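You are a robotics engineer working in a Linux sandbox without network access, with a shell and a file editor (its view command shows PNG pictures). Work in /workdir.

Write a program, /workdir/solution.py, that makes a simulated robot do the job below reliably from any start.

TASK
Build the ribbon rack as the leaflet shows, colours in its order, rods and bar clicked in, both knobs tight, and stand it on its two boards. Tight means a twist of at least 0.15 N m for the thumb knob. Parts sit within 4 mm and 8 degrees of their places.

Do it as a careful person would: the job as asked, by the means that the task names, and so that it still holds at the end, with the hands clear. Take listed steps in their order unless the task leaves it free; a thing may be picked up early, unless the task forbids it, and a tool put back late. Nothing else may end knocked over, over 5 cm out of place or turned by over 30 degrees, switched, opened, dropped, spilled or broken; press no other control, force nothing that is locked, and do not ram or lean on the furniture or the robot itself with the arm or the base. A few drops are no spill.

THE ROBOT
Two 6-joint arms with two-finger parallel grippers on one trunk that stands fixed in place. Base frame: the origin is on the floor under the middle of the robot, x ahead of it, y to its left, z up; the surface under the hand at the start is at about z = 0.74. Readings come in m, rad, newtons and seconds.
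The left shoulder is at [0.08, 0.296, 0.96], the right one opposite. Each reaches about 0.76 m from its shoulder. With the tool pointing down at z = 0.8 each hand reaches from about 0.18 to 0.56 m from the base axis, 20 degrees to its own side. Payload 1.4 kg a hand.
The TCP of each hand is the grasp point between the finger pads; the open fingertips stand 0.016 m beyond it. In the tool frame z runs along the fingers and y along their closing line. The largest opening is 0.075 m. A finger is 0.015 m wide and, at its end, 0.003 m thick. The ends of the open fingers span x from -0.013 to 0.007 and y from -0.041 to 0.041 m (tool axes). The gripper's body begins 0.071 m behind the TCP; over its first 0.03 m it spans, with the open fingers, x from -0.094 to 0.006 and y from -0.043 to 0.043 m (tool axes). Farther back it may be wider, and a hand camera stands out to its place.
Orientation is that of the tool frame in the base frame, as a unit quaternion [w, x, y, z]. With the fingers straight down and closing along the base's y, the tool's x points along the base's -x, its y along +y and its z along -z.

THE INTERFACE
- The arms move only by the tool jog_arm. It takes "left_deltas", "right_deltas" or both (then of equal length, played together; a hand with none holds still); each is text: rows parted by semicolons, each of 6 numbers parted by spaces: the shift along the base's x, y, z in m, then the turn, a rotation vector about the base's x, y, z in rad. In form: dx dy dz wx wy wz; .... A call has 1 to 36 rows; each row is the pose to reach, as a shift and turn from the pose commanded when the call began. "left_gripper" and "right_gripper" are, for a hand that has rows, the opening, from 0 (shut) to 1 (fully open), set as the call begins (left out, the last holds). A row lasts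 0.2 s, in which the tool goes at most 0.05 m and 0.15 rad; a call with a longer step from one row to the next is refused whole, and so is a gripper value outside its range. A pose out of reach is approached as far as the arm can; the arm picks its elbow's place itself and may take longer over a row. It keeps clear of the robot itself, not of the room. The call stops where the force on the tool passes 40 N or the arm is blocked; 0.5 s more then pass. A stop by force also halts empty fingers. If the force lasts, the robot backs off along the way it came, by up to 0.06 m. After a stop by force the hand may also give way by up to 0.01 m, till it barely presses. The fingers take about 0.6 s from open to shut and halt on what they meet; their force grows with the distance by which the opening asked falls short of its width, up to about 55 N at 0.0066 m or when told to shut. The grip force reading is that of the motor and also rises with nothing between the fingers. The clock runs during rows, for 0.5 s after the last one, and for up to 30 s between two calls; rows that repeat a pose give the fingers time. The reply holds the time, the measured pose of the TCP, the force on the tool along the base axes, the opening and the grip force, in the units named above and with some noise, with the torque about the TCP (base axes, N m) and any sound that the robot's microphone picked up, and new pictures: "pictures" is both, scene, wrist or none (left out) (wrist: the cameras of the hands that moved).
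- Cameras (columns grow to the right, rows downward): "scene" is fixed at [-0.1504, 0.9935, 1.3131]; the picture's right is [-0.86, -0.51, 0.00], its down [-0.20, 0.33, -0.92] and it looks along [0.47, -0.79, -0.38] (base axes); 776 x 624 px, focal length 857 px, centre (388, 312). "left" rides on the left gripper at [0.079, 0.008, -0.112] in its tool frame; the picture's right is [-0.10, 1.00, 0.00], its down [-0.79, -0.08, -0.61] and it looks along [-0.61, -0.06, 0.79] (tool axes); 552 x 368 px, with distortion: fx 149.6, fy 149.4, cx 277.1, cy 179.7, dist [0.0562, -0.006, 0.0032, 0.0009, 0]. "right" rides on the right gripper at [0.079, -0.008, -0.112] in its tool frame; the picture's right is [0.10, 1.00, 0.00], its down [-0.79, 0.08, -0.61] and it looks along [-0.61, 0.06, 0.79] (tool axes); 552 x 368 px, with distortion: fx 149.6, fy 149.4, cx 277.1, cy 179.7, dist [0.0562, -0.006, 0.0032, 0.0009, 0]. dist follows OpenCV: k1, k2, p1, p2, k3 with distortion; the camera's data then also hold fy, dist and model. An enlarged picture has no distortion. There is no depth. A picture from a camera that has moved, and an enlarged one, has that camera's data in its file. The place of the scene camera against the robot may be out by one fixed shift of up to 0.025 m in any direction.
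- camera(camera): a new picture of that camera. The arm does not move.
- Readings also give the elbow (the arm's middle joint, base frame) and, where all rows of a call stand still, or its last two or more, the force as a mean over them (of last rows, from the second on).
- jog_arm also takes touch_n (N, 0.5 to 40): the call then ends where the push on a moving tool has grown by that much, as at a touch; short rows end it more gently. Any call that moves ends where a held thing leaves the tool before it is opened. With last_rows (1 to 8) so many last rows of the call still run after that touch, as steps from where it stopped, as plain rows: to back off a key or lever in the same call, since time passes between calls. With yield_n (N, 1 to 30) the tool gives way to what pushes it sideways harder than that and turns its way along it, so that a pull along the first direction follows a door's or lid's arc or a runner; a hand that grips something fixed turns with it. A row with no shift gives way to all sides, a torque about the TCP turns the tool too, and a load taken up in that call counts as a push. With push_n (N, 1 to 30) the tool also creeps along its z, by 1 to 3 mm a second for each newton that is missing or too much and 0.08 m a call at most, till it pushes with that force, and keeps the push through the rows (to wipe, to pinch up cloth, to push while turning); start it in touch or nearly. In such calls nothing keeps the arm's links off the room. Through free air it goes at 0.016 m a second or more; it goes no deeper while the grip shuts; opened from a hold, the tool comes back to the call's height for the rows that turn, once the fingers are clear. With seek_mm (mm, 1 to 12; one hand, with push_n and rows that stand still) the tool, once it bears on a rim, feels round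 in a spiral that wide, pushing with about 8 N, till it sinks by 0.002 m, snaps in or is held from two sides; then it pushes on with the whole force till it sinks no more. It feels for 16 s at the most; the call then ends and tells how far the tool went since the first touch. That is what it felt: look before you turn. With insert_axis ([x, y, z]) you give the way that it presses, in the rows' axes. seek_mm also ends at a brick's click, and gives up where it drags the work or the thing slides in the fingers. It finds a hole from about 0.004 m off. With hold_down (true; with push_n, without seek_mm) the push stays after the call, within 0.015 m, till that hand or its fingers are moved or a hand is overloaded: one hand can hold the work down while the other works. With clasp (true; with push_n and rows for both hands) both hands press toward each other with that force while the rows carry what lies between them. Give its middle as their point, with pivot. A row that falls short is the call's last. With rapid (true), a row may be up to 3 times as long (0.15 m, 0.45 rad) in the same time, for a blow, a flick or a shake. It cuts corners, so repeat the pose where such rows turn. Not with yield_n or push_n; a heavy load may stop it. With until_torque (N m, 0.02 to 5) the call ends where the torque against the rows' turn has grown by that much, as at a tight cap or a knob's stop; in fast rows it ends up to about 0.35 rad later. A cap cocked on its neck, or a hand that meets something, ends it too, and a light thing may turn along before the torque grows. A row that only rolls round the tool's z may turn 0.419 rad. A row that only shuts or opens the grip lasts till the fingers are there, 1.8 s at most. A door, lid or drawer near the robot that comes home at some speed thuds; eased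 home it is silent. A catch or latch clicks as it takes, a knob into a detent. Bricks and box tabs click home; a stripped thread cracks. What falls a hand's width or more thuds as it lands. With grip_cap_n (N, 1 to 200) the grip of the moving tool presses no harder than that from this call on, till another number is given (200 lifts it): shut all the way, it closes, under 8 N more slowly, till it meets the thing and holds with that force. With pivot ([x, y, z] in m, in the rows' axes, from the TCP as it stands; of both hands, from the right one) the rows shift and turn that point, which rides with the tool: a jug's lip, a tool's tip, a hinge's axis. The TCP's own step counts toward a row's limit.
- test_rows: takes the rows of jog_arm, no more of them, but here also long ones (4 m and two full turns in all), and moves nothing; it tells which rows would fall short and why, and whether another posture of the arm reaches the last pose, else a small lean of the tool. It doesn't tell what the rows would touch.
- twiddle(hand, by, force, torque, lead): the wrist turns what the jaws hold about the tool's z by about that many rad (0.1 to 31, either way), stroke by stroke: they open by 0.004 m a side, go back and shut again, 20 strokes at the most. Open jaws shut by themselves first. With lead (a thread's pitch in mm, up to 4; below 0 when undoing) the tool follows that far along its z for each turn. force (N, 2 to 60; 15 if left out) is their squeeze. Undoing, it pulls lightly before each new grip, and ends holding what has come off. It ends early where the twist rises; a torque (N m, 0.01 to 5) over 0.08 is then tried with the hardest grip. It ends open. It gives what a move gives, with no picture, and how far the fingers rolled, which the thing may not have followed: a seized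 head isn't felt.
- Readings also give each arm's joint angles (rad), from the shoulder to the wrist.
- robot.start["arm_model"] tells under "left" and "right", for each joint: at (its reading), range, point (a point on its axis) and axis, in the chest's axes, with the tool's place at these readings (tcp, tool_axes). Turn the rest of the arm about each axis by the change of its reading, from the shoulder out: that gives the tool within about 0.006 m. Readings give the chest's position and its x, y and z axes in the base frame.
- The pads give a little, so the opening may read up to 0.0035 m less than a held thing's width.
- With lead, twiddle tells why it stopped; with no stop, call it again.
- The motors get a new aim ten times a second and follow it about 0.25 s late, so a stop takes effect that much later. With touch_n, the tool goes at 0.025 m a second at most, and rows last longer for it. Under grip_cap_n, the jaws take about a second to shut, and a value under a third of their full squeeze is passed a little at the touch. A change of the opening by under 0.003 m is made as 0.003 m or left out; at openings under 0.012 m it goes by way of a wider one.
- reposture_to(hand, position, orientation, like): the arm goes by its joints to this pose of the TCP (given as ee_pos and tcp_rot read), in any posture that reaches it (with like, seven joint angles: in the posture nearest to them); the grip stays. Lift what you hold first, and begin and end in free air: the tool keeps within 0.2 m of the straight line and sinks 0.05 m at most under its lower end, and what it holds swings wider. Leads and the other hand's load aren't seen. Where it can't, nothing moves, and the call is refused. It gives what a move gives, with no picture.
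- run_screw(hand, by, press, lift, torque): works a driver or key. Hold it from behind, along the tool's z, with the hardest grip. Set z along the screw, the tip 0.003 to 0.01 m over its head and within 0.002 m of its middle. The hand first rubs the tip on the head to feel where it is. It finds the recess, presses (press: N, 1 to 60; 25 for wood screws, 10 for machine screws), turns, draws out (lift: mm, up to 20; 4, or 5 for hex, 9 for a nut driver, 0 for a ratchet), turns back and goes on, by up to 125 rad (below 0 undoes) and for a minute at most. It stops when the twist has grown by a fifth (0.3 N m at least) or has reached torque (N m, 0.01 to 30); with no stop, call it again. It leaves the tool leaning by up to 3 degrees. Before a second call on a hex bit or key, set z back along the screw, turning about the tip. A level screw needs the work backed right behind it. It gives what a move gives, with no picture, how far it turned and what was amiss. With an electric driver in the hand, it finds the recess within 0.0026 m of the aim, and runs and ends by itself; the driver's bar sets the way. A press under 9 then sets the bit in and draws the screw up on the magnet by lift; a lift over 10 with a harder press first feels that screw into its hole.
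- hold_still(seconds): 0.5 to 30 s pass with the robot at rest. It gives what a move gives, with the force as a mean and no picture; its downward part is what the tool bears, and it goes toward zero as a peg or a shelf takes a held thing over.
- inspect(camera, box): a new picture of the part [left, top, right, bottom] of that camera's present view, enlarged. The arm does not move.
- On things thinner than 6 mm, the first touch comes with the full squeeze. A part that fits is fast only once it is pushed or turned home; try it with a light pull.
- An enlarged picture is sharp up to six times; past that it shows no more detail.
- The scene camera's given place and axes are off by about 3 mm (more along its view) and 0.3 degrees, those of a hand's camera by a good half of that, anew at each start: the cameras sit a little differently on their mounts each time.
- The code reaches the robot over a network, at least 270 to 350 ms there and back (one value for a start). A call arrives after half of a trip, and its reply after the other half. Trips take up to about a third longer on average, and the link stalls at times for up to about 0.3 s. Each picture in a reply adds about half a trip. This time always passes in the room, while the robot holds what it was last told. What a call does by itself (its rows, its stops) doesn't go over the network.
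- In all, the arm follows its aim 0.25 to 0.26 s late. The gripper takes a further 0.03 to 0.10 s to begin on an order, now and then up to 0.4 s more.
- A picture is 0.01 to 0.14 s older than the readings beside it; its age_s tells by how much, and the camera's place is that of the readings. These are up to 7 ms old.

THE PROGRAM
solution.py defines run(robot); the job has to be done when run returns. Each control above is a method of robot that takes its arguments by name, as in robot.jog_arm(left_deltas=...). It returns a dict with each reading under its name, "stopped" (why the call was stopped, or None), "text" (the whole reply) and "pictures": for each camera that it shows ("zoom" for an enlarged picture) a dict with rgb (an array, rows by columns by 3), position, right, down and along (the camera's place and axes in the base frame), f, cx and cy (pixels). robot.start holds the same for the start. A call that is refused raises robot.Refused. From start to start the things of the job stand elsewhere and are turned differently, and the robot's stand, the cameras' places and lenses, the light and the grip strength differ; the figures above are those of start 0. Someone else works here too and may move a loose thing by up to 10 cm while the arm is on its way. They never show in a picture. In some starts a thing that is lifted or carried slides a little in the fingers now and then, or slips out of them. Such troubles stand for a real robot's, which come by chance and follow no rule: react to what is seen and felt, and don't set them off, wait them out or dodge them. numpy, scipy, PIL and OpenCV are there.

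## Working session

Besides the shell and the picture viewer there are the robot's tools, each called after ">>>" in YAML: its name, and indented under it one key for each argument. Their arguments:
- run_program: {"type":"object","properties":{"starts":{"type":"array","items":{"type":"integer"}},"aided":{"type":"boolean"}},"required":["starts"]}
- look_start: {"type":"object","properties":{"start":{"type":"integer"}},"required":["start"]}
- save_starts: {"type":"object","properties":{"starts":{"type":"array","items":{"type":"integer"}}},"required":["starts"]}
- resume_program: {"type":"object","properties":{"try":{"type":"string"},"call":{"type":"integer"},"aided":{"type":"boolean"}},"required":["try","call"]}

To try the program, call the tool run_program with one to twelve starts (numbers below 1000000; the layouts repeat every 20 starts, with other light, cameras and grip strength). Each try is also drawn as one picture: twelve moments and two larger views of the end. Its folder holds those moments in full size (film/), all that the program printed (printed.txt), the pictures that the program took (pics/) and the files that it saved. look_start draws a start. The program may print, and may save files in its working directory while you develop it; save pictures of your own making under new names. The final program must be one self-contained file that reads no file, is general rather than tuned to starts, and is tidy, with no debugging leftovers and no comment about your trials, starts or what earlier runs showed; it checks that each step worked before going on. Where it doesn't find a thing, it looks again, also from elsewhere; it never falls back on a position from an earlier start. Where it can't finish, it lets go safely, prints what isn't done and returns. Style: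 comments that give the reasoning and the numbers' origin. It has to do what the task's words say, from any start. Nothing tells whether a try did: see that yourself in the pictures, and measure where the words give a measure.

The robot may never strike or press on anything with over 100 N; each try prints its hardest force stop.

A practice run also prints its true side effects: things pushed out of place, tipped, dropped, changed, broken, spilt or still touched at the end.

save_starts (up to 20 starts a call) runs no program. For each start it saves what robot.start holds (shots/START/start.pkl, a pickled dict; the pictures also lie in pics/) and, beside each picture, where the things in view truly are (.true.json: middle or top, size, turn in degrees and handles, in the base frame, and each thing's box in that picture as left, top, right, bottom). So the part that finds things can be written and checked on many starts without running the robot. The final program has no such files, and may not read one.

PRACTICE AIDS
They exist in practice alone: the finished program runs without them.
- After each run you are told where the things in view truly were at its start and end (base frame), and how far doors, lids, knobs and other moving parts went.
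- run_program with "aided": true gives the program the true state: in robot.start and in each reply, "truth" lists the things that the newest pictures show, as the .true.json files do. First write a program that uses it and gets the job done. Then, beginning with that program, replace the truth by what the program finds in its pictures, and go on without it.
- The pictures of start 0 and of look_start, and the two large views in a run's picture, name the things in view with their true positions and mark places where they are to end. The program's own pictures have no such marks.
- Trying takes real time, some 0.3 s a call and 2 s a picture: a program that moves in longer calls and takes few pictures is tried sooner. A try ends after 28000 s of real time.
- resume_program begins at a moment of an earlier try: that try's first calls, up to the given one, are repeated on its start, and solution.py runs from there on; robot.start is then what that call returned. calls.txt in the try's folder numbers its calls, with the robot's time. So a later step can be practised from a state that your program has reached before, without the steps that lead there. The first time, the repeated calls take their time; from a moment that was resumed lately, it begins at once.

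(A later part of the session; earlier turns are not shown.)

```bash
cd /workdir && cat src/a_head.py src/b_belief.py src/c_shapes.py
```

```text
"""Builds the ribbon rack and stands it up.

The arms' readings are off by degrees and millimetres, while the fits allow about one millimetre. So every part is
matched edge by edge in enlarged pictures of the hand cameras, and one Kalman filter learns from these matches where
the parts are, how they lie in the fingers and how each arm's readings err.
"""
from functools import partial

import cv2
import numpy as np
from scipy.linalg import block_diag
from scipy.ndimage import gaussian_filter1d, map_coordinates
from scipy.spatial import ConvexHull
from scipy.spatial.transform import Rotation

MM = 0.001
DEG = np.pi / 180
UP = np.array([0.0, 0.0, 1.0])
TABLE = 0.74            # given; an error in it is taken up by the arms' estimated offsets
TRAY = TABLE + 4 * MM   # floor of both trays


class Mishap(Exception):
    """Something is not as it should be, so the present step has to be begun again."""


class Trouble(Exception):
    """A step could not be done, even after trying again."""


# ---------------------------------------------------------------------------------------------------------------------
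# Poses are 4 x 4 matrices. A twist is a small shift and turn (6 numbers) along the base axes.

def turn(vector):
    return Rotation.from_rotvec(vector).as_matrix()


def turn_of(matrix):
    return Rotation.from_matrix(matrix).as_rotvec()


def pose(position=(0, 0, 0), axes=None):
    result = np.eye(4)
    result[:3, 3] = position
    if axes is not None:
        result[:3, :3] = axes
    return result


def inverse(frame):
    return pose(-frame[:3, :3].T @ frame[:3, 3], frame[:3, :3].T)


def put(frame, points):
    return np.asarray(points) @ frame[:3, :3].T + frame[:3, 3]


def nudged(frame, twist):
    return pose(frame[:3, 3] + twist[:3], turn(twist[3:]) @ frame[:3, :3])


def shifted(frame, shift):
    return pose(frame[:3, 3] + shift, frame[:3, :3])


def twist_between(start, end):
    return np.r_[end[:3, 3] - start[:3, 3], turn_of(end[:3, :3] @ start[:3, :3].T)]


def steps(start, end, stride):
    """Poses on the straight way from one to the other, at most `stride` and 0.12 rad apart."""
    leg = twist_between(start, end)
    count = int(np.ceil(max(np.linalg.norm(leg[:3]) / stride, np.linalg.norm(leg[3:]) / 0.12, 1)))
    return [nudged(start, leg * (step + 1) / count) for step in range(count)]


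def lever(offset):
    """Matrix that restates a twist for a point that lies `offset` away."""
    result = np.eye(6)
    result[:3, 3:] = np.cross(np.eye(3), offset).T
    return result


def squared_up(matrix):
    """Nearest true rotation to a matrix of rounded axes."""
    left, _, right = np.linalg.svd(matrix)
    return left @ right


def unit(vectors):
    return vectors / np.maximum(np.linalg.norm(vectors, axis=-1, keepdims=True), 1e-12)


def wrapped(angle):
    return (angle + np.pi) % (2 * np.pi) - np.pi


def yaw_of(direction):
    return np.arctan2(direction[1], direction[0])


def angle_between(a, b):
    return np.arctan2(np.linalg.norm(np.cross(a, b)), np.dot(a, b))


def swing(start, end):
    """Shortest rotation that takes one direction to another."""
    return turn(unit(np.cross(start, end)) * angle_between(start, end))


def tool_axes(yaw, pitch=0.0):
    """Fingers down, camera looking toward `yaw`; `pitch` leans the fingertips that way."""
    return turn(yaw * UP) @ turn([0, -pitch, 0]) @ np.diag([-1.0, 1.0, -1.0])


def doubt(across, along, tilt, spin):
    """Standard deviations of a pose in its own axes: mm across and along its z, degrees across and about its z."""
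    return np.array([across * MM, across * MM, along * MM, tilt * DEG, tilt * DEG, spin * DEG])


# ---------------------------------------------------------------------------------------------------------------------
# What is known, and how well.

class Belief:
    """Kalman filter over the errors of all its members, which keep their own best estimates."""

    def __init__(self):
        self.cov = np.zeros((0, 0))
        self.members = []

    def enrol(self, member, sigma):
        """Makes room for a member's errors, and tells where."""
        self.cov = block_diag(self.cov, np.diag(np.square(sigma)))
        self.members.append(member)
        return slice(len(self.cov) - len(sigma), len(self.cov))

    def learn(self, observe):
        """Takes in a measurement. `observe` gives, at the present estimates, how the errors move the measured
        quantity, the measurement's inverse covariance, and that times what the estimates miss. First corrections are
        too large for one straight step, so it is repeated."""
        total = np.zeros(len(self.cov))
        for _ in range(3):
            sway, weight, pull = observe()
            spread = self.cov @ sway.T
            gain = spread @ np.linalg.inv(np.eye(len(pull)) + weight @ sway @ spread)
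            step = gain @ (pull + weight @ sway @ total) - total
            total += step
            for member in self.members:
                member.correct(step[member.slot])
        self.cov -= gain @ weight @ spread.T
        self.cov = (self.cov + self.cov.T) / 2


class Frame:
    """An uncertain pose that rides on a parent: an arm, another frame, or the table (None)."""

    def __init__(self, belief, parent=None, local=None, sigma=np.zeros(6)):
        self.belief = belief
        self.parent = parent
        self.local = pose() if local is None else local
        self.slot = belief.enrol(self, sigma)

    @property
    def pose(self):
        return self.local if self.parent is None else self.parent.pose @ self.local

    @property
    def position(self):
        return self.pose[:3, 3]

    @property
    def axis(self):
        return self.pose[:3, 2]

    def sway(self, point):
        """How the filter's errors move this frame, as a twist at `point`."""
        result = np.zeros((6, len(self.belief.cov))) if self.parent is None else self.parent.sway(point)
        here = self.pose
        result[:, self.slot] += lever(point - here[:3, 3]) @ np.kron(np.eye(2), here[:3, :3])
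        return result

    def correct(self, step):
        self.local = self.local @ pose(step[:3], turn(step[3:]))

    def loosen(self, sigma):
        """It may have moved by about this much since it was last seen."""
        self.belief.cov[self.slot, self.slot] += np.diag(np.square(sigma))

    def assume(self, parent, local, sigma):
        """Forgets the estimate and starts from this one."""
        self.parent, self.local = parent, local
        self.belief.cov[self.slot, :] = 0
        self.belief.cov[:, self.slot] = 0
        self.loosen(sigma)

    def attach(self, parent):
        """Rides on another parent from now on; what is known of its pose carries over."""
        here = self.pose
        sway = self.sway(here[:3, 3])
        if parent is not None:
            sway -= parent.sway(here[:3, 3])
        change = np.eye(len(self.belief.cov))
        change[self.slot] = np.kron(np.eye(2), here[:3, :3].T) @ sway
        self.belief.cov = change @ self.belief.cov @ change.T
        self.parent, self.local = parent, here if parent is None else inverse(parent.pose) @ here


# ---------------------------------------------------------------------------------------------------------------------
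# The parts' shapes, measured in enlarged pictures. z runs along the rods.

# Paint: hue in degrees, its tolerance, and the least saturation (about two thirds of what the part shows).
PAINTS = {"teal": (185, 22, 0.26), "wood": (31, 11, 0.25), "red": (-2, 13, 0.40), "orange": (22, 10, 0.42),
          "yellow": (48, 11, 0.45), "green": (133, 26, 0.26), "blue": (225, 16, 0.38), "purple": (269, 20, 0.30),
          "pink": (333, 14, 0.24), "knob": (2, 13, 0.24)}

# Boards: origin under the middle, x toward the square-cornered edge that they stand on, y away from the bar.
BOARD_WIDTH, BOARD_LENGTH, BOARD_THICK = 58 * MM, 172 * MM, 14 * MM
HOLES = {name: np.array([-3, y, 0]) * MM for name, y in (("bar", -68), ("middle", -16), ("far", 50))}
# Rods and bar: origin at the lower shoulder, which comes to rest on the teal board.
TENON, SPAN, STUD, PIN = 12 * MM, 92 * MM, 25 * MM, 12 * MM
ROLL_RADIUS = 26 * MM
ROLL_HEIGHTS = {"red": 18 * MM, "orange": 22 * MM, "yellow": 24 * MM, "green": 26 * MM,
                "purple": 26 * MM, "blue": 24 * MM, "pink": 22 * MM, "black": 18 * MM}
KNOB_RADIUS, KNOB_FOOT, KNOB_HEIGHT = 12.7 * MM, 4 * MM, 15 * MM
TRAY_WIDTH, TRAY_RIM = 180 * MM, 11 * MM

EDGE_STEP = 1 * MM
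# One row for each point on an edge. `out` leads off the painted face; `border` tells that the paint ends there.
EDGE = np.dtype([("at", float, 3), ("along", float, 3), ("out", float, 3), ("paint", "U8"), ("border", bool)])


def edges(at, along, out, paint, border=True):
    result = np.zeros(len(at), EDGE)
    result["at"], result["along"], result["out"], result["paint"], result["border"] = at, along, out, paint, border
    return result


def circle(radius, centre=(0, 0), start=0.0, sweep=2 * np.pi):
    count = int(max(24, radius * sweep / EDGE_STEP))
    angles = start + sweep * (np.arange(count) + 0.5) / count
    return np.asarray(centre)[:2] + radius * np.c_[np.cos(angles), np.sin(angles)]


def screens(planes, eye, points):
    """Which points a convex body hides from the eye. It is given by its planes: normal . x + offset <= 0 inside."""
    at_eye = planes[:, :3] @ eye + planes[:, 3]
    closing = at_eye - (points @ planes[:, :3].T + planes[:, 3])
    share = at_eye / np.where(np.abs(closing) < 1e-12, 1e-12, closing)
    enter = np.where(closing >= 0, share, 0).max(axis=1)
    leave = np.where(closing < 0, share, 1).min(axis=1)
    return np.maximum(enter, 0) < np.minimum(leave, 1)


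class Prism:
    """A convex outline (anticlockwise) drawn out along z. `rims` tells whether its lower and upper rim show clearly."""

    def __init__(self, outline, low, high, paint, rims=(True, True)):
        self.low, self.high, self.paint, self.rims = low, high, paint, rims
        self.corners = np.c_[outline, np.zeros(len(outline))]
        sides = np.roll(self.corners, -1, axis=0) - self.corners
        self.normals = np.cross(unit(sides), UP)
        counts = np.maximum(1, np.round(np.linalg.norm(sides, axis=1) / EDGE_STEP)).astype(int)
        self.side = np.repeat(np.arange(len(sides)), counts)
        shares = np.concatenate([(np.arange(count) + 0.5) / count for count in counts])
        self.rim = self.corners[self.side] + shares[:, None] * sides[self.side]
        offsets = -(self.normals * self.corners).sum(axis=1)
        self.planes = np.r_[np.c_[self.normals, offsets], [[0, 0, 1, -high], [0, 0, -1, low]]]
        # The skin is a sparse set of points on the surface, for measuring how near a hand comes.
        loop = self.rim[::4]
        self.skin = np.concatenate([loop + z * UP for z in np.linspace(low, high, 2 + int((high - low) / (8 * MM)))]
                                   + [loop[::2] * share + high * UP for share in (0.2, 0.6)])

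    def edges(self, eye):
        facing = (self.normals * (eye - self.corners)).sum(axis=1) > 0
        front, out = facing[self.side], self.normals[self.side]
        found = []
        for height, way, clear in ((self.low, -1, self.rims[0]), (self.high, 1, self.rims[1])):
            face_seen = (eye[2] - height) * way > 0
            rim = edges(self.rim + height * UP, np.cross(UP, out), out if face_seen else way * UP, self.paint,
                        front != face_seen)
            found.append(rim[clear & (front | face_seen)])
        heights = np.arange(self.low + EDGE_STEP / 2, self.high, EDGE_STEP)[:, None]
        for corner in np.flatnonzero(facing != np.roll(facing, 1)):
            out = unit(self.normals[corner] + self.normals[corner - 1])
            found.append(edges(self.corners[corner] + heights * UP, UP, out, self.paint))
        return np.concatenate(found)


class Marking:
    """Edges that hide nothing: a ring on a face, or a traced line."""

    planes, skin = None, np.zeros((0, 3))

    def __init__(self, points, seen_from=None):
        self.points, self.seen_from = points, seen_from

    def edges(self, eye):
        if self.seen_from is None:
            return self.points
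        # A face that is seen at a grazing angle shows its markings too squashed to use.
        return self.points[unit(eye - self.points["at"]) @ self.seen_from > 0.2]


def drum(radius, low, high, paint, rims=(True, True)):
    return Prism(circle(radius), low, high, paint, rims)


def ring(radius, height, paint, painted_inside, centre=(0, 0), face=1):
    flat = circle(radius, centre)
    out = unit(np.c_[flat - np.asarray(centre)[:2], np.zeros(len(flat))])
    points = edges(np.c_[flat, np.full(len(flat), height)], np.cross(UP, out), out if painted_inside else -out, paint)
    return Marking(points, face * UP)


def board_shape(paint, bore):
    x, y, wide, tight = BOARD_WIDTH / 2, BOARD_LENGTH / 2, 24 * MM, 11.6 * MM
    outline = np.r_[[[x, -y], [x, y]], circle(wide, (wide - x, y - wide), np.pi / 2, np.pi / 2),
                    circle(tight, (tight - x, tight - y), np.pi, np.pi / 2)]
    # The paint ends at the foot of each hole's 1 mm chamfer.
    holes = [ring(bore, BOARD_THICK - 1 * MM, paint, False, centre) for centre in HOLES.values()]
    return [Prism(outline, 0, BOARD_THICK, paint)] + holes


def rod_shape(paint, radius, tip):
    chamfer = 1.2 * MM
    return [drum(4 * MM, chamfer - TENON, 0, paint, (True, False)),
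            drum(radius, 0, SPAN - chamfer, paint),
            drum(3 * MM, SPAN, SPAN + tip - chamfer, "metal", (False, False)),
            drum(3 * MM - chamfer, SPAN + tip - chamfer / 2, SPAN + tip, "metal", (False, True))]


def roll_shape(colour):
    height = ROLL_HEIGHTS[colour]
    # Each face is a coloured ring between a cream hub and a cream rim.
    faces = [ring(radius, z, colour, inside, face=face) for radius, inside in ((11 * MM, False), (24 * MM, True))
             for z, face in ((height, 1), (0, -1))]
    return [drum(25.2 * MM, 2 * MM, height - 2 * MM, colour, (False, False))] + faces


def tray_shape(length):
    """Only the rim matters. Origin in the middle, x along the tray."""
    corners = np.array([[1, -1], [1, 1], [-1, 1], [-1, -1]]) * [length / 2, TRAY_WIDTH / 2]
    shape = Prism(corners, 0, TRAY_RIM, "metal")
    shape.skin = shape.rim[::3] + TRAY_RIM * UP
    return [shape]


def knob_shape():
    return [drum(KNOB_RADIUS, KNOB_FOOT, KNOB_HEIGHT - 0.8 * MM, "knob"), ring(3.3 * MM, KNOB_HEIGHT, "knob", False)]


class Part(Frame):
    """A frame with a shape. It takes part in pictures only once it has been found."""

    def __init__(self, belief, kind, name, shape, paint):
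        super().__init__(belief)
        self.kind, self.name, self.shape, self.paint = kind, name, shape, paint
        self.skin = np.concatenate([piece.skin for piece in shape])
        self.rough = 0.3 * MM if kind == "knob" else 0     # a knob's flutes stray this far from its outline
        self.found = False
        self.fallen = False     # it may lie aslant on something
        self.sunk = False       # a rod's tenon is out of sight in a socket

    def loosen(self, sigma):
        # How a round part is turned about its axis neither shows nor matters.
        super().loosen(sigma * [1, 1, 1, 1, 1, self.kind not in ("rod", "roll", "knob")])

    def rides_on(self, carrier):
        return self.parent is carrier or isinstance(self.parent, Part) and self.parent.rides_on(carrier)

    def edges(self, eye):
        """The edges that face the eye, in base axes."""
        here = self.pose
        result = np.concatenate([piece.edges(put(inverse(here), eye)) for piece in self.shape])
        if self.sunk:
            result = result[result["at"][:, 2] > -0.1 * MM]
        result["at"] = put(here, result["at"])
        result["along"] = result["along"] @ here[:3, :3].T
        result["out"] = result["out"] @ here[:3, :3].T
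        return result

    def hides(self, eye, points, margin):
        """Which points lie behind this part, grown by `margin`."""
        back = inverse(self.pose)
        eye, points = put(back, eye), put(back, points)
        hidden = np.zeros(len(points), bool)
        for piece in self.shape:
            if piece.planes is not None:
                hidden |= screens(piece.planes - [0, 0, 0, margin], eye, points)
        return hidden
```

```bash
cd /workdir && cat src/d_vision.py src/e_arm.py
```

```text
# ---------------------------------------------------------------------------------------------------------------------
# Pictures, and matching parts in them.

def soft(value, limit, width):
    """A soft test of value > limit."""
    return np.clip((value - limit) / width + 0.5, 0, 1)


def sample(image, pixels):
    """Values between the pixels; a pixel's middle lies at half coordinates."""
    return map_coordinates(image, [pixels[..., 1] - 0.5, pixels[..., 0] - 0.5], order=1, mode="nearest")


def white_balance(rgb):
    """Gains that make the table grey: it is the bright, nearly colourless area in the picture's upper half."""
    upper = rgb[:len(rgb) // 2].reshape(-1, 3).astype(np.float32)
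    bright = upper.max(axis=1)
    table = (bright > np.percentile(bright, 60)) & (upper.min(axis=1) > 0.7 * bright)
    white = np.median(upper[table], axis=0) if table.any() else np.ones(3)
    return (white.mean() / white).astype(np.float32)


class Lens:
    """Maps points in a camera's own axes to pixels and back."""

    def __init__(self, data):
        self.focal = np.array([data["f"], data.get("fy", data["f"])])
        self.centre = np.array([data["cx"], data["cy"]])
        self.distortion = np.array(data.get("dist", np.zeros(5)), float)
        self.size = np.array(data["rgb"].shape[1::-1])

    def distort(self, flat):
        k1, k2, p1, p2, k3 = self.distortion
        x, y = flat[..., 0], flat[..., 1]
        r2 = x * x + y * y
        bulge = 1 + np.minimum(r2, 5) * (k1 + np.minimum(r2, 5) * (k2 + np.minimum(r2, 5) * k3))
        return np.stack([x * bulge + 2 * p1 * x * y + p2 * (r2 + 2 * x * x),
                         y * bulge + p1 * (r2 + 2 * y * y) + 2 * p2 * x * y], axis=-1)

    def project(self, points):
        return self.distort(points[..., :2] / np.maximum(points[..., 2:], 1e-3)) * self.focal + self.centre

    def rays(self, pixels):
        target = (np.asarray(pixels, float) - self.centre) / self.focal
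        flat = target.copy()
        for _ in range(8):
            flat += 0.9 * (target - self.distort(flat))
        return np.concatenate([flat, np.ones(flat.shape[:-1] + (1,))], axis=-1)


class Picture:
    """One picture of a hand's camera. It is valid until that arm moves."""

    def __init__(self, data, camera, gains):
        self.lens, self.camera = Lens(data), camera
        self.rgb = data["rgb"].astype(np.float32) * gains
        self.hsv = cv2.cvtColor(cv2.GaussianBlur(self.rgb, (0, 0), 0.8) / 255, cv2.COLOR_RGB2HSV)
        self.white = np.percentile(self.hsv[..., 2], 90)
        self.cache = {}

    def project(self, points):
        return self.lens.project(put(inverse(self.camera.pose), points))

    def on_level(self, pixels, height):
        """Where the pixels' rays meet a level plane (far away for rays that do not)."""
        rays = self.lens.rays(pixels) @ self.camera.pose[:3, :3].T
        eye = self.camera.position
        return eye + rays * ((height - eye[2]) / np.minimum(rays[..., 2:], -1e-3))

    def paint(self, name, slack=0):
        """How well each pixel fits a paint, from 0 to 1, with so many more degrees of hue allowed."""
        if (name, slack) not in self.cache:
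            hue, saturation, value = np.moveaxis(self.hsv, 2, 0)
            if name == "black":
                fit = soft(0.4 * self.white, value, 0.15 * self.white)
            else:
                middle, tolerance, least = PAINTS[name]
                off = np.abs((hue - middle + 180) % 360 - 180)
                fit = soft(tolerance + slack, off, 6) * soft(saturation, least, 0.1) * soft(value, 0.16 * self.white, 0.05)
            self.cache[name, slack] = fit
        return self.cache[name, slack]

    def grain(self, blur):
        """Edge strength by direction (xx, xy, yy), capped so that faint edges count nearly as much as bold ones."""
        if blur not in self.cache:
            smooth = cv2.GaussianBlur(self.rgb, (0, 0), 1.2)
            dx, dy = (cv2.Sobel(smooth, -1, a, b, scale=0.125) for a, b in ((1, 0), (0, 1)))
            tensor = np.stack([(dx * dx).sum(2), (dx * dy).sum(2), (dy * dy).sum(2)], axis=2)
            tensor /= tensor[..., :1] + tensor[..., 2:] + 16
            self.cache[blur] = cv2.GaussianBlur(tensor, (0, 0), blur)
        return self.cache[blur]

    def painted(self, points, inside, outside):
        """How well the pixels on both sides of edges fit their paint. Bare metal may look like anything, and in a
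        hand's shadow the bluish room light shifts a pale hue by up to 25 degrees."""
        result = np.ones(inside.shape[:-1])
        for name in set(points["paint"]) - {"metal"}:
            these, fit = points["paint"] == name, self.paint(name, slack=18 if name == "pink" else 8)
            border = points["border"][these, None]
            result[these] = sample(fit, inside[these]) * (1 - 0.7 * border * sample(fit, outside[these]))
        return result


class Outline:
    """A part's visible edges in a picture, and how they move with a twist of the part."""

    SPACING = 4     # pixels between edge points; closer ones would tell nothing new

    def __init__(self, picture, part, others):
        eye, origin = picture.camera.position, part.position
        # Rods that are clicked into a board are matched along with it, as the rolls come to hide most of the board.
        whole = [part] + [other for other in others if other.parent is part and other.kind == "rod"]
        points = np.concatenate([piece.edges(eye) for piece in whole])
        pixels = picture.project(points["at"])
        keep = np.all((pixels > 4) & (pixels < picture.lens.size - 4), axis=1)
        points, pixels = points[keep], pixels[keep]
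        cells = np.c_[np.floor(pixels / self.SPACING), points["border"]]
        keep = np.sort(np.unique(cells, axis=0, return_index=True)[1])
        points = points[keep]
        # A part's own pieces are shrunk and the sight lines ended early, so that an edge does not hide itself.
        short = points["at"] + 2.5 * MM * unit(eye - points["at"])
        hidden = np.zeros(len(points), bool)
        for other in {*whole, *others}:
            hidden |= other.hides(eye, short, (-0.2 if other in whole else 0.6) * MM)
        points = points[~hidden]
        pixels, step = picture.project(points["at"]), 0.1 * MM
        by_shift = np.stack([picture.project(points["at"] + step * e) - pixels for e in np.eye(3)], axis=2) / step
        by_turn = np.cross((points["at"] - origin)[:, None, :], by_shift)
        along = unit(np.einsum("nij,nj->ni", by_shift, points["along"]))
        normals = np.c_[along[:, 1], -along[:, 0]]
        normals *= np.sign(np.einsum("ni,nij,nj->n", normals, by_shift, points["out"]))[:, None]
        # Two edges that run side by side a few pixels apart would be mistaken for each other.
        across, lengthwise = (np.abs(axes @ pixels.T - (axes * pixels).sum(axis=1)[:, None])
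                              for axes in (normals, along))
        parallel = np.abs(normals @ normals.T) > 0.97
        keep = ~(parallel & (across > 0.8) & (across < 3.5) & (lengthwise < self.SPACING)).any(axis=1)
        self.points, self.pixels, self.normals = points[keep], pixels[keep], normals[keep]
        self.motion = np.concatenate([by_shift, by_turn], axis=2)[keep]
        self.slopes = np.einsum("ni,nij->nj", self.normals, self.motion)
        # Points along a long side all say the same; those on ends, corners and holes are worth more. An edge between
        # two faces of one paint shows only in some light.
        worth = (parallel & (across < 4))[keep].sum(axis=1) ** -0.6 * np.where(self.points["border"], 1, 0.2)
        self.worth = worth / max(worth.sum(), 1e-9)

    def rate(self, picture, twists, blur):
        """A rough score for each of many twists."""
        few = np.searchsorted(np.cumsum(self.worth), (np.arange(100) + 0.5) / 100)
        normals = self.normals[few, None]
        pixels = self.pixels[few, None] + np.einsum("nij,mj->nmi", self.motion[few], twists)
        column, row = np.moveaxis(np.clip(pixels, 0, picture.lens.size - 1).astype(int), 2, 0)
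        tensor = picture.grain(blur)[row, column]
        x, y = normals[..., 0], normals[..., 1]
        across = tensor[..., 0] * x * x + 2 * tensor[..., 1] * x * y + tensor[..., 2] * y * y
        gap = (1.5 + blur / 2) * normals
        return (across * (0.1 + picture.painted(self.points[few], pixels - gap, pixels + gap))).mean(axis=0)

    def roughly(self, picture, spread):
        """The best twist within a covariance, by sampling ever more closely round the best samples."""
        random = np.random.default_rng(0)
        values, vectors = np.linalg.eigh(spread)
        root = vectors * np.sqrt(np.maximum(values, 0))
        reach = np.sqrt(np.mean(np.square(self.slopes @ root).sum(axis=1)))
        best, scale = np.zeros((1, 6)), 1.3
        while True:
            blur = int(np.clip(reach * scale / 4, 1, 6))
            trials = best[random.integers(len(best), size=500)] + scale * random.normal(size=(500, 6))
            trials = np.r_[best, trials]
            scores = self.rate(picture, trials @ root.T, blur) * np.exp(-np.square(trials).sum(axis=1) / 150)
            best, scale = trials[np.argsort(-scores)[:8]], scale / 2.2
            if reach * scale < 0.7:
                return root @ best[0]

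    def measure(self, picture, window):
        """For each point: how far off along its normal the edge really is, and how sure that is."""
        steps = np.arange(-window - 4, window + 4.1, 0.5)
        normals = self.normals[:, None]
        line = self.pixels[:, None] + steps[None, :, None] * normals
        sideways = normals[..., ::-1] * [1, -1]
        profile = np.stack([sum(sample(picture.rgb[..., c], line + k * sideways) for k in (-1, 0, 1)) / 3
                            for c in range(3)], axis=2)
        slope = 2 * np.linalg.norm(gaussian_filter1d(profile, 1.6, axis=1, order=1), axis=2)
        peak = (slope >= np.roll(slope, 1, axis=1)) & (slope > np.roll(slope, -1, axis=1)) & (np.abs(steps) <= window)
        sure = peak * soft(slope, 3, 4) * picture.painted(self.points, line - 2.5 * normals, line + 2.5 * normals)
        pick = (sure * np.sqrt(slope) * np.exp(-np.square(steps / window))).argmax(axis=1)
        pick = np.clip(pick, 5, len(steps) - 6)
        rows = np.arange(len(pick))
        # The lens blurs light, not the picture's gamma-coded values: the edge is the middle of the step in light.
        light = (profile[rows[:, None], pick[:, None] + np.arange(-5, 6)] / 255) ** 2.2
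        rise = np.maximum(np.einsum("nsc,nc->ns", np.diff(light, axis=1), light[:, -1] - light[:, 0]), 0) ** 2
        middle = rise @ (np.arange(10) - 4.5) / np.maximum(rise.sum(axis=1), 1e-20) / 2
        return steps[pick] + middle, sure[rows, pick]


class Match:
    """Fits one part in one picture, starting from the estimate. Nothing is changed until `accept`."""

    EDGE_NOISE = 0.35                           # pixels
    INDEPENDENT = 40                            # neighbouring points share their errors: count at most this many
    FLOOR = doubt(0.12, 0.12, 0.08, 0.08)       # the shapes and the lens are known no better

    def __init__(self, picture, part, others, search=None):
        self.part, self.camera, self.quality, self.count = part, picture.camera, 0.0, 0
        start, sway = part.local, self.sway()
        self.spread = sway @ part.belief.cov @ sway.T + np.diag(self.FLOOR ** 2)
        self.twist = np.zeros(6)
        spread = self.spread
        if search is not None:
            spread = np.linalg.inv(np.linalg.inv(spread) + np.diag(search ** -2.0))
        base, carrier = part.pose, pose() if part.parent is None else part.parent.pose
        try:
            for window in (None, 5, 3, 2):
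                part.local = inverse(carrier) @ nudged(base, self.twist)
                self.outline = Outline(picture, part, others)
                self.count = len(self.outline.points)
                if self.count < 10:
                    self.quality = 0.0
                    return
                if window is None:
                    self.twist = self.outline.roughly(picture, spread)
                else:
                    self.refine(picture, window)
        finally:
            part.local = start
        self.pose = nudged(base, self.twist)

    def refine(self, picture, window):
        rough = self.part.rough * np.linalg.norm(self.outline.slopes[:, :3], axis=1).max()
        offsets, sure = self.outline.measure(picture, window + rough)
        # A seventh unknown takes up how much wider or narrower the blur makes the whole part look.
        slopes = np.c_[self.outline.slopes, np.ones(self.count)]
        offsets = offsets + slopes[:, :6] @ self.twist
        prior = np.zeros((7, 7))
        prior[:6, :6], prior[6, 6] = np.linalg.inv(self.spread), 0.25 ** -2
        solution = np.r_[self.twist, 0]
        for tolerance in np.geomspace(window, max(0.8, window / 3), 6) + 2 * rough:
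            self.misses = offsets - slopes @ solution
            weights = sure / (1 + np.square(self.misses / tolerance)) ** 2
            weights *= min(1, self.INDEPENDENT / max(weights.sum(), 1e-9)) / (self.EDGE_NOISE + rough / 2) ** 2
            weight, pull = slopes.T @ (weights[:, None] * slopes), slopes.T @ (weights * offsets)
            solution = np.linalg.solve(weight + prior, pull)
        self.twist = solution[:6]
        share = weight[:6, 6] / (weight[6, 6] + prior[6, 6])
        self.weight, self.pull = weight[:6, :6] - np.outer(share, weight[6, :6]), pull[:6] - share * pull[6]
        self.hits = (sure > 0.25) & (np.abs(self.misses) < 1.2 + rough)
        self.quality = self.hits @ self.outline.worth
        self.surprise = np.sqrt(self.twist @ prior[:6, :6] @ self.twist)

    def sway(self):
        return self.part.sway(self.part.position) - self.camera.sway(self.part.position)

    def accept(self):
        # What was measured is the part's pose against the camera, so it moves along as the camera's is corrected.
        damping = np.linalg.inv(np.eye(6) + self.weight @ np.diag(self.FLOOR ** 2))
        weight, slope = damping @ self.weight, damping @ (self.pull - self.weight @ self.twist)
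        from_base = inverse(self.camera.pose)

        def observe():
            change = self.camera.pose @ from_base
            back = np.kron(np.eye(2), change[:3, :3].T)
            return back @ self.sway(), weight, slope + weight @ back @ twist_between(self.part.pose, change @ self.pose)

        self.part.belief.learn(observe)
# ---------------------------------------------------------------------------------------------------------------------
# The arms.

OPENING = 75 * MM
PAD_GIVE = 1.2 * MM     # the opening reads this much less than a held part's width


class Block:
    """A convex piece of a hand. It hides things and can bump into them."""

    def __init__(self, corners):
        self.corners = np.asarray(corners, float)
        hull = ConvexHull(self.corners)
        self.planes = np.unique(hull.equations.round(9), axis=0)
        self.skin = (np.random.default_rng(0).dirichlet([0.4] * 3, 24) @ self.corners[hull.simplices]).reshape(-1, 3)

    def edges(self, eye):
        return np.zeros(0, EDGE)

    def distance(self, points):
        """From the nearest of these points; below zero if one is inside. Round corners it comes out a little short."""
        return (points @ self.planes[:, :3].T + self.planes[:, 3]).max(axis=1).min(initial=1.0)


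def taper(*sections):
    """A block through rectangles (z, x from, x to, y from, y to) in mm, in tool axes."""
    return Block([np.array([x, y, z]) * MM for z, x0, x1, y0, y1 in sections for x in (x0, x1) for y in (y0, y1)])


# A finger on the +y or -y side, from its pad outward. Its shape is traced from the hand's own pictures.
FINGERS = {side: [taper((17, -7, 5.5, 0, 3 * side), (-14, -28, 6, 0, 8.5 * side)),
                  taper((-14, -28, 6, 0, 8.5 * side), (-62, -75, 6, 0, 33 * side))] for side in (1, -1)}


def finger_trace(side):
    """The edges of an open fingertip that its camera sees against the table."""
    lines = []
    for start, end, out in (((4.7, 3.3, 12.5), (4.7, 7.2, -10), (0, 1, 0)), ((2.5, 0, 17.7), (-5, 0, 17.7), (0, 0, 1))):
        start, end = np.array([start, end]) * [1, side, 1] * MM
        points = np.linspace(start, end, 24)
        lines.append(edges(points + [0, side * OPENING / 2, 0], unit(end - start), np.multiply(out, [1, side, 1]),
                           "black"))
    return Marking(np.concatenate(lines))


def camera_pose(data):
    return pose(data["position"], squared_up(np.c_[data["right"], data["down"], data["along"]]))


# The rest of a hand: the palm with the fingers' rails, the wrist with its motor, and the camera.
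BODY = [taper((-62, -94, 6, -75, 75), (-101, -94, 6, -75, 75)),
        taper((-101, -80, -6, -37, 37), (-190, -125, -6, -37, 37), (-270, -85, -6, -37, 37)),
        taper((-97, 64, 96, -22, 22), (-132, 64, 100, -22, 22))]
# The plate that the arms stand on overhangs the table's edge.
PLATE = Block([[x, y, z] for x in (-0.3, 0.16) for y in (-0.5, 0.5) for z in (0.80, 0.857)])


class Arm:
    """One arm: what it reads, how those readings err, and its moves. All poses given to it are true poses."""

    JOINTS = [0, 1, 3, 4, 5, 6]         # the third of the seven readings is no real joint
    # The errors: each joint's zero, the shoulder's place, the sag of the four loaded joints, and a rest that changes
    # from move to move.
    ZEROS, SHOULDER, SAG, REST = slice(0, 6), slice(6, 12), slice(12, 16), slice(16, 22)
    DRIFT = doubt(0.8, 0.8, 0.2, 0.2)
    STIFFNESS = np.array([80, 80, 80, 10, 10, 10])      # N m per rad, from the force read against the lag
    PLAY = doubt(0.4, 0.2, 0.06, 0.08)      # the gears' play, at each move

    def __init__(self, robot, belief, side):
        self.robot, self.belief, self.side = robot, belief, side
        self.sign = 1 if side == "left" else -1     # the right arm is the left one's mirror image
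        model, chest = robot.start["arm_model"][side], np.array(robot.start["chest position"])
        self.zero, self.limits, self.points, axes = (np.array(model[key], float)[self.JOINTS]
                                                     for key in ("at", "range", "point", "axis"))
        self.points, self.axes = self.points + chest, unit(axes)
        self.tool = pose(model["tcp"] + chest, squared_up(np.array(model["tool_axes"]).T))
        self.errors = np.zeros(22)
        self.slot = belief.enrol(self, np.r_[[2.2 * DEG] * 6, doubt(5, 5, 0.6, 0.6), [0.6 * DEG] * 4, self.DRIFT])
        self.fingers = [Part(belief, "hand", "finger", FINGERS[sign], "black") for sign in (1, -1)]
        self.body = Part(belief, "hand", "palm", BODY[:2], "black")
        self.tips = Part(belief, "hand", "fingertips", [finger_trace(1), finger_trace(-1)], "black")
        for part in self.fingers + [self.body, self.tips]:
            part.parent = self
        self.angles, self.shots = self.zero, 1
        self.read(robot.start)
        self.command, self.droop = self.reading, np.zeros(6)
        data = robot.start["pictures"][side]
        self.mount = inverse(self.reading) @ camera_pose(data)
        self.camera = Frame(belief, self, self.mount, doubt(1.5, 3, 0.2, 0.2))
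        self.lens, self.gains = Lens(data), white_balance(data["rgb"])

    def read(self, reply):
        w, x, y, z = reply[self.side + "_tcp_rot"]
        self.reading = pose(reply[self.side + "_ee_pos"], Rotation.from_quat([x, y, z, w]).as_matrix())
        self.width = reply[self.side + "_gripper_width"]
        self.force = np.array(reply[self.side + "_wrist_force"])
        self.torque = np.array(reply[self.side + "_torque"])
        angles = np.array(reply[self.side + "_joint angles"])[self.JOINTS]
        # The changing rest is forgotten as the joints move on, over about a quarter of a radian.
        moved = np.linalg.norm(angles - self.angles)
        kept = np.exp(-moved / 0.25)
        rest = slice(self.slot.start + self.REST.start, self.slot.stop)
        self.errors[self.REST] *= kept
        self.belief.cov[rest, :] *= kept
        self.belief.cov[:, rest] *= kept
        self.belief.cov[rest, rest] += np.diag(self.DRIFT ** 2 * (1 - kept ** 2) + self.PLAY ** 2 * min(1, moved / 0.005))
        self.angles = angles
        for finger, sign in zip(self.fingers, (1, -1)):
            finger.local = pose([0, sign * self.width / 2, 0])
        self.correct(0)

    def correct(self, step):
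        self.errors += step
        self.pose, self.by_error = self.truly(self.reading, self.angles)

    def sway(self, point):
        result = np.zeros((6, len(self.belief.cov)))
        result[:, self.slot] = lever(point - self.pose[:3, 3]) @ self.by_error
        return result

    def kinematics(self, angles):
        """The tool's pose at these joint angles, and its twist for each joint."""
        chain, axes, points = pose(), [], []
        for axis, point, spin in zip(self.axes, self.points, turn(self.axes * (angles - self.zero)[:, None])):
            axes.append(chain[:3, :3] @ axis)
            points.append(put(chain, point))
            chain = chain @ pose(point - spin @ point, spin)
        tool = chain @ self.tool
        return tool, np.c_[np.cross(axes, tool[:3, 3] - points), axes].T

    def solve(self, reading):
        """Joint angles for a reading, and by how much the arm is too short for it. The first joint turns the plane in
        which the next three work; the axes of the last two meet in that plane, at the hub."""
        foot, shoulder, elbow, wrist = self.points[:4]
        hub = self.points[5] + self.axes[5] * np.dot(self.points[4] - self.points[5], self.axes[5])
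        upper, fore, last = np.linalg.norm([elbow - shoulder, wrist - elbow, hub - wrist], axis=1)
        kink = self.zero[2] - angle_between(elbow - shoulder, wrist - elbow)
        hub = put(reading @ inverse(self.tool), hub)
        bearing = yaw_of(hub - foot)
        axes = turn(-bearing * UP) @ reading[:3, :3]
        dip = np.pi / 2 + wrapped(np.arctan2(axes[0, 2], axes[2, 2]) - np.pi / 2)
        out = np.linalg.norm((hub - foot)[:2]) - np.linalg.norm((shoulder - foot)[:2]) - last * np.sin(dip)
        rise = hub[2] - shoulder[2] - last * np.cos(dip)
        bend = np.arccos(np.clip((out ** 2 + rise ** 2 - upper ** 2 - fore ** 2) / (2 * upper * fore), -1, 1))
        lean = np.arctan2(out, rise) - np.arctan2(fore * np.sin(bend), upper + fore * np.cos(bend))
        angles = [-self.sign * bearing, lean, bend + kink, dip - lean - bend - kink, np.arccos(-self.sign * axes[1, 2]),
                  self.sign * np.arctan2(-axes[1, 0], axes[1, 1])]
        return np.array(angles), max(0, np.hypot(out, rise) - upper - fore)

    def truly(self, reading, angles):
        """The true pose behind a reading, and its twist for each of the errors."""
        nominal, jacobian = self.kinematics(angles)
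        load = jacobian[2, 1:5] / 0.3       # the lever of the hand's weight on each joint, in units of 0.3 m
        bent, jacobian = self.kinematics(angles + self.errors[self.ZEROS] + np.r_[0, self.errors[self.SAG] * load, 0])
        tool = bent @ inverse(nominal) @ reading
        from_shoulder = lever(tool[:3, 3] - self.points[0])
        tool = nudged(tool, from_shoulder @ self.errors[self.SHOULDER] + self.errors[self.REST])
        return tool, np.c_[jacobian, from_shoulder, jacobian[:, 1:5] * load, np.eye(6)]

    def reading_for(self, target, rounds=3):
        reading = target
        for _ in range(rounds):
            reading = nudged(reading, twist_between(self.truly(reading, self.solve(reading)[0])[0], target))
        return reading

    def leeway(self, target):
        """How far (rad) the joints stay from their limits at this pose; below zero if it is out of reach. A nearly
        straight elbow counts as a limit, as small corrections would need large swings of it."""
        angles, short = self.solve(self.reading_for(target, rounds=1))
        spare = min((angles - self.limits[:, 0]).min(), (self.limits[:, 1] - angles).min(), angles[2] - 0.5)
        return spare - short / (50 * MM)

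    def order(self, control, **arguments):
        reply = getattr(self.robot, control)(**arguments)
        self.read(reply)
        if reply["stopped"] or control == "twiddle":
            self.command, self.droop = self.reading, np.zeros(6)
        return reply

    def jog(self, commands, opening=None, **options):
        """Plays commanded poses, one to a row. The reply's text is that of all the calls this takes."""
        if opening is not None:
            options[self.side + "_gripper"] = float(np.clip(opening / OPENING, 0, 1))
        text = ""
        for first in range(0, len(commands), 36):
            rows = commands[first:first + 36]
            options[self.side + "_deltas"] = ";".join(
                " ".join(f"{value:.5f}" for value in twist_between(self.command, row)) for row in rows)
            self.command = rows[-1]
            reply = self.order("jog_arm", **options)
            text += reply["text"]
            if reply["stopped"]:
                break
        return {**reply, "text": text}

    def wobble(self, rows, sizes):
        """Rows with a to and fro of all joints (sizes in mrad) laid over them. Dry friction holds a joint up to
        7 mrad off its aim; a wobble that dies away leaves it within about one."""
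        shake = self.kinematics(self.solve(rows[-1])[0])[1] @ np.array([0.6, 1, -1, 0.8, 0.8, 0.8]) / 1000
        return [nudged(row, shake * size * (-1) ** count) for count, (row, size) in enumerate(zip(rows, sizes))]

    def command_for(self, target):
        return nudged(self.reading_for(target), self.droop)

    def move(self, *targets, stride=30 * MM, exact=False, **options):
        """Goes through true poses. An exact move is for free air only."""
        rows = [self.command]
        for target in targets:
            # The arm trails its aim, so it would cut a corner where the aim did not wait.
            rows += rows[-1:] * (len(rows) > 1) + steps(rows[-1], self.command_for(target), stride)
        end = rows[-1:]
        if exact:
            rows += end * 2 + self.wobble(end * 8, np.linspace(10, 3, 8))
        reply = self.jog(rows[1:] + end * 3, **options)
        if exact and not reply["stopped"]:
            # Part of what is missing is friction, which will be different next time.
            self.droop += 0.6 * (twist_between(self.reading, self.command) - self.droop)
        return reply

    def settle(self, target, within, **options):
        """Exact moves until the tool is near enough."""
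        for _ in range(4):
            if np.linalg.norm(twist_between(self.pose, target)[:2]) < within and abs(self.pose[2, 3] - target[2, 3]) < 1.5 * MM:
                break
            if self.move(target, exact=True, **options)["stopped"]:
                break

    def creep(self, target, **options):
        """A slow move that wobbles all the way, so that it keeps to its line and finds a chamfer."""
        rows = steps(self.command, self.command_for(target), 2 * MM)
        rows = self.wobble(rows + rows[-1:] * 6, [8] * len(rows) + [8, 7, 6, 5, 4, 3]) + rows[-1:] * 2
        return self.jog(rows, **options)

    def pressing(self, newtons, reading):
        """The command that pushes straight down on what the tool touches at this reading. The joints are springs, so
        each is aimed as far beyond its place as its share of the load needs. Aiming the tool straight into the work
        would also push sideways, by about a third."""
        angles = self.solve(reading)[0]
        torques = -newtons * self.truly(reading, angles)[1][2, self.ZEROS]
        beyond = self.kinematics(angles + torques / self.STIFFNESS)[0] @ inverse(self.kinematics(angles)[0])
        return nudged(beyond @ reading, self.droop)

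    def press(self, newtons):
        """Pushes straight down; 0 lets off."""
        rows = steps(self.command, self.pressing(newtons, self.reading), 4 * MM)
        return self.jog(rows + rows[-1:] * 3)

    def grip(self, opening, **options):
        return self.jog([self.command], opening, **options)

    def picture(self, points=None, margin=10):
        """A picture enlarged on these points (sharp up to six times), or the whole view."""
        for _ in range(4):
            if points is None:
                data = self.robot.camera(camera=self.side)["pictures"][self.side]
            else:
                data = self.robot.inspect(camera=self.side, box=self.box(points, margin))["pictures"]["zoom"]
            # A picture is a little older than the camera's place that comes with it, so the arm has to be at rest.
            mount = inverse(self.reading) @ camera_pose(data)
            if np.linalg.norm(mount[:3, 3] - self.mount[:3, 3]) < 1.5 * MM:
                break
            self.order("hold_still", seconds=0.7)
        self.shots += 1
        self.mount = nudged(self.mount, twist_between(self.mount, mount) / self.shots)
        self.reading = camera_pose(data) @ inverse(self.mount)
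        self.correct(0)
        return Picture(data, self.camera, self.gains)

    def box(self, points, margin):
        size = self.lens.size
        pixels = np.clip(self.lens.project(put(inverse(self.camera.pose), points)), 0, size)
        low, high = pixels.min(axis=0) - margin, pixels.max(axis=0) + margin
        half = size / 2 * np.clip(((high - low) / size).max(), 1 / 6, 0.9)
        middle = np.clip((low + high) / 2, half, size - half)
        return [int(round(value)) for value in np.r_[middle - half, middle + half]]
```

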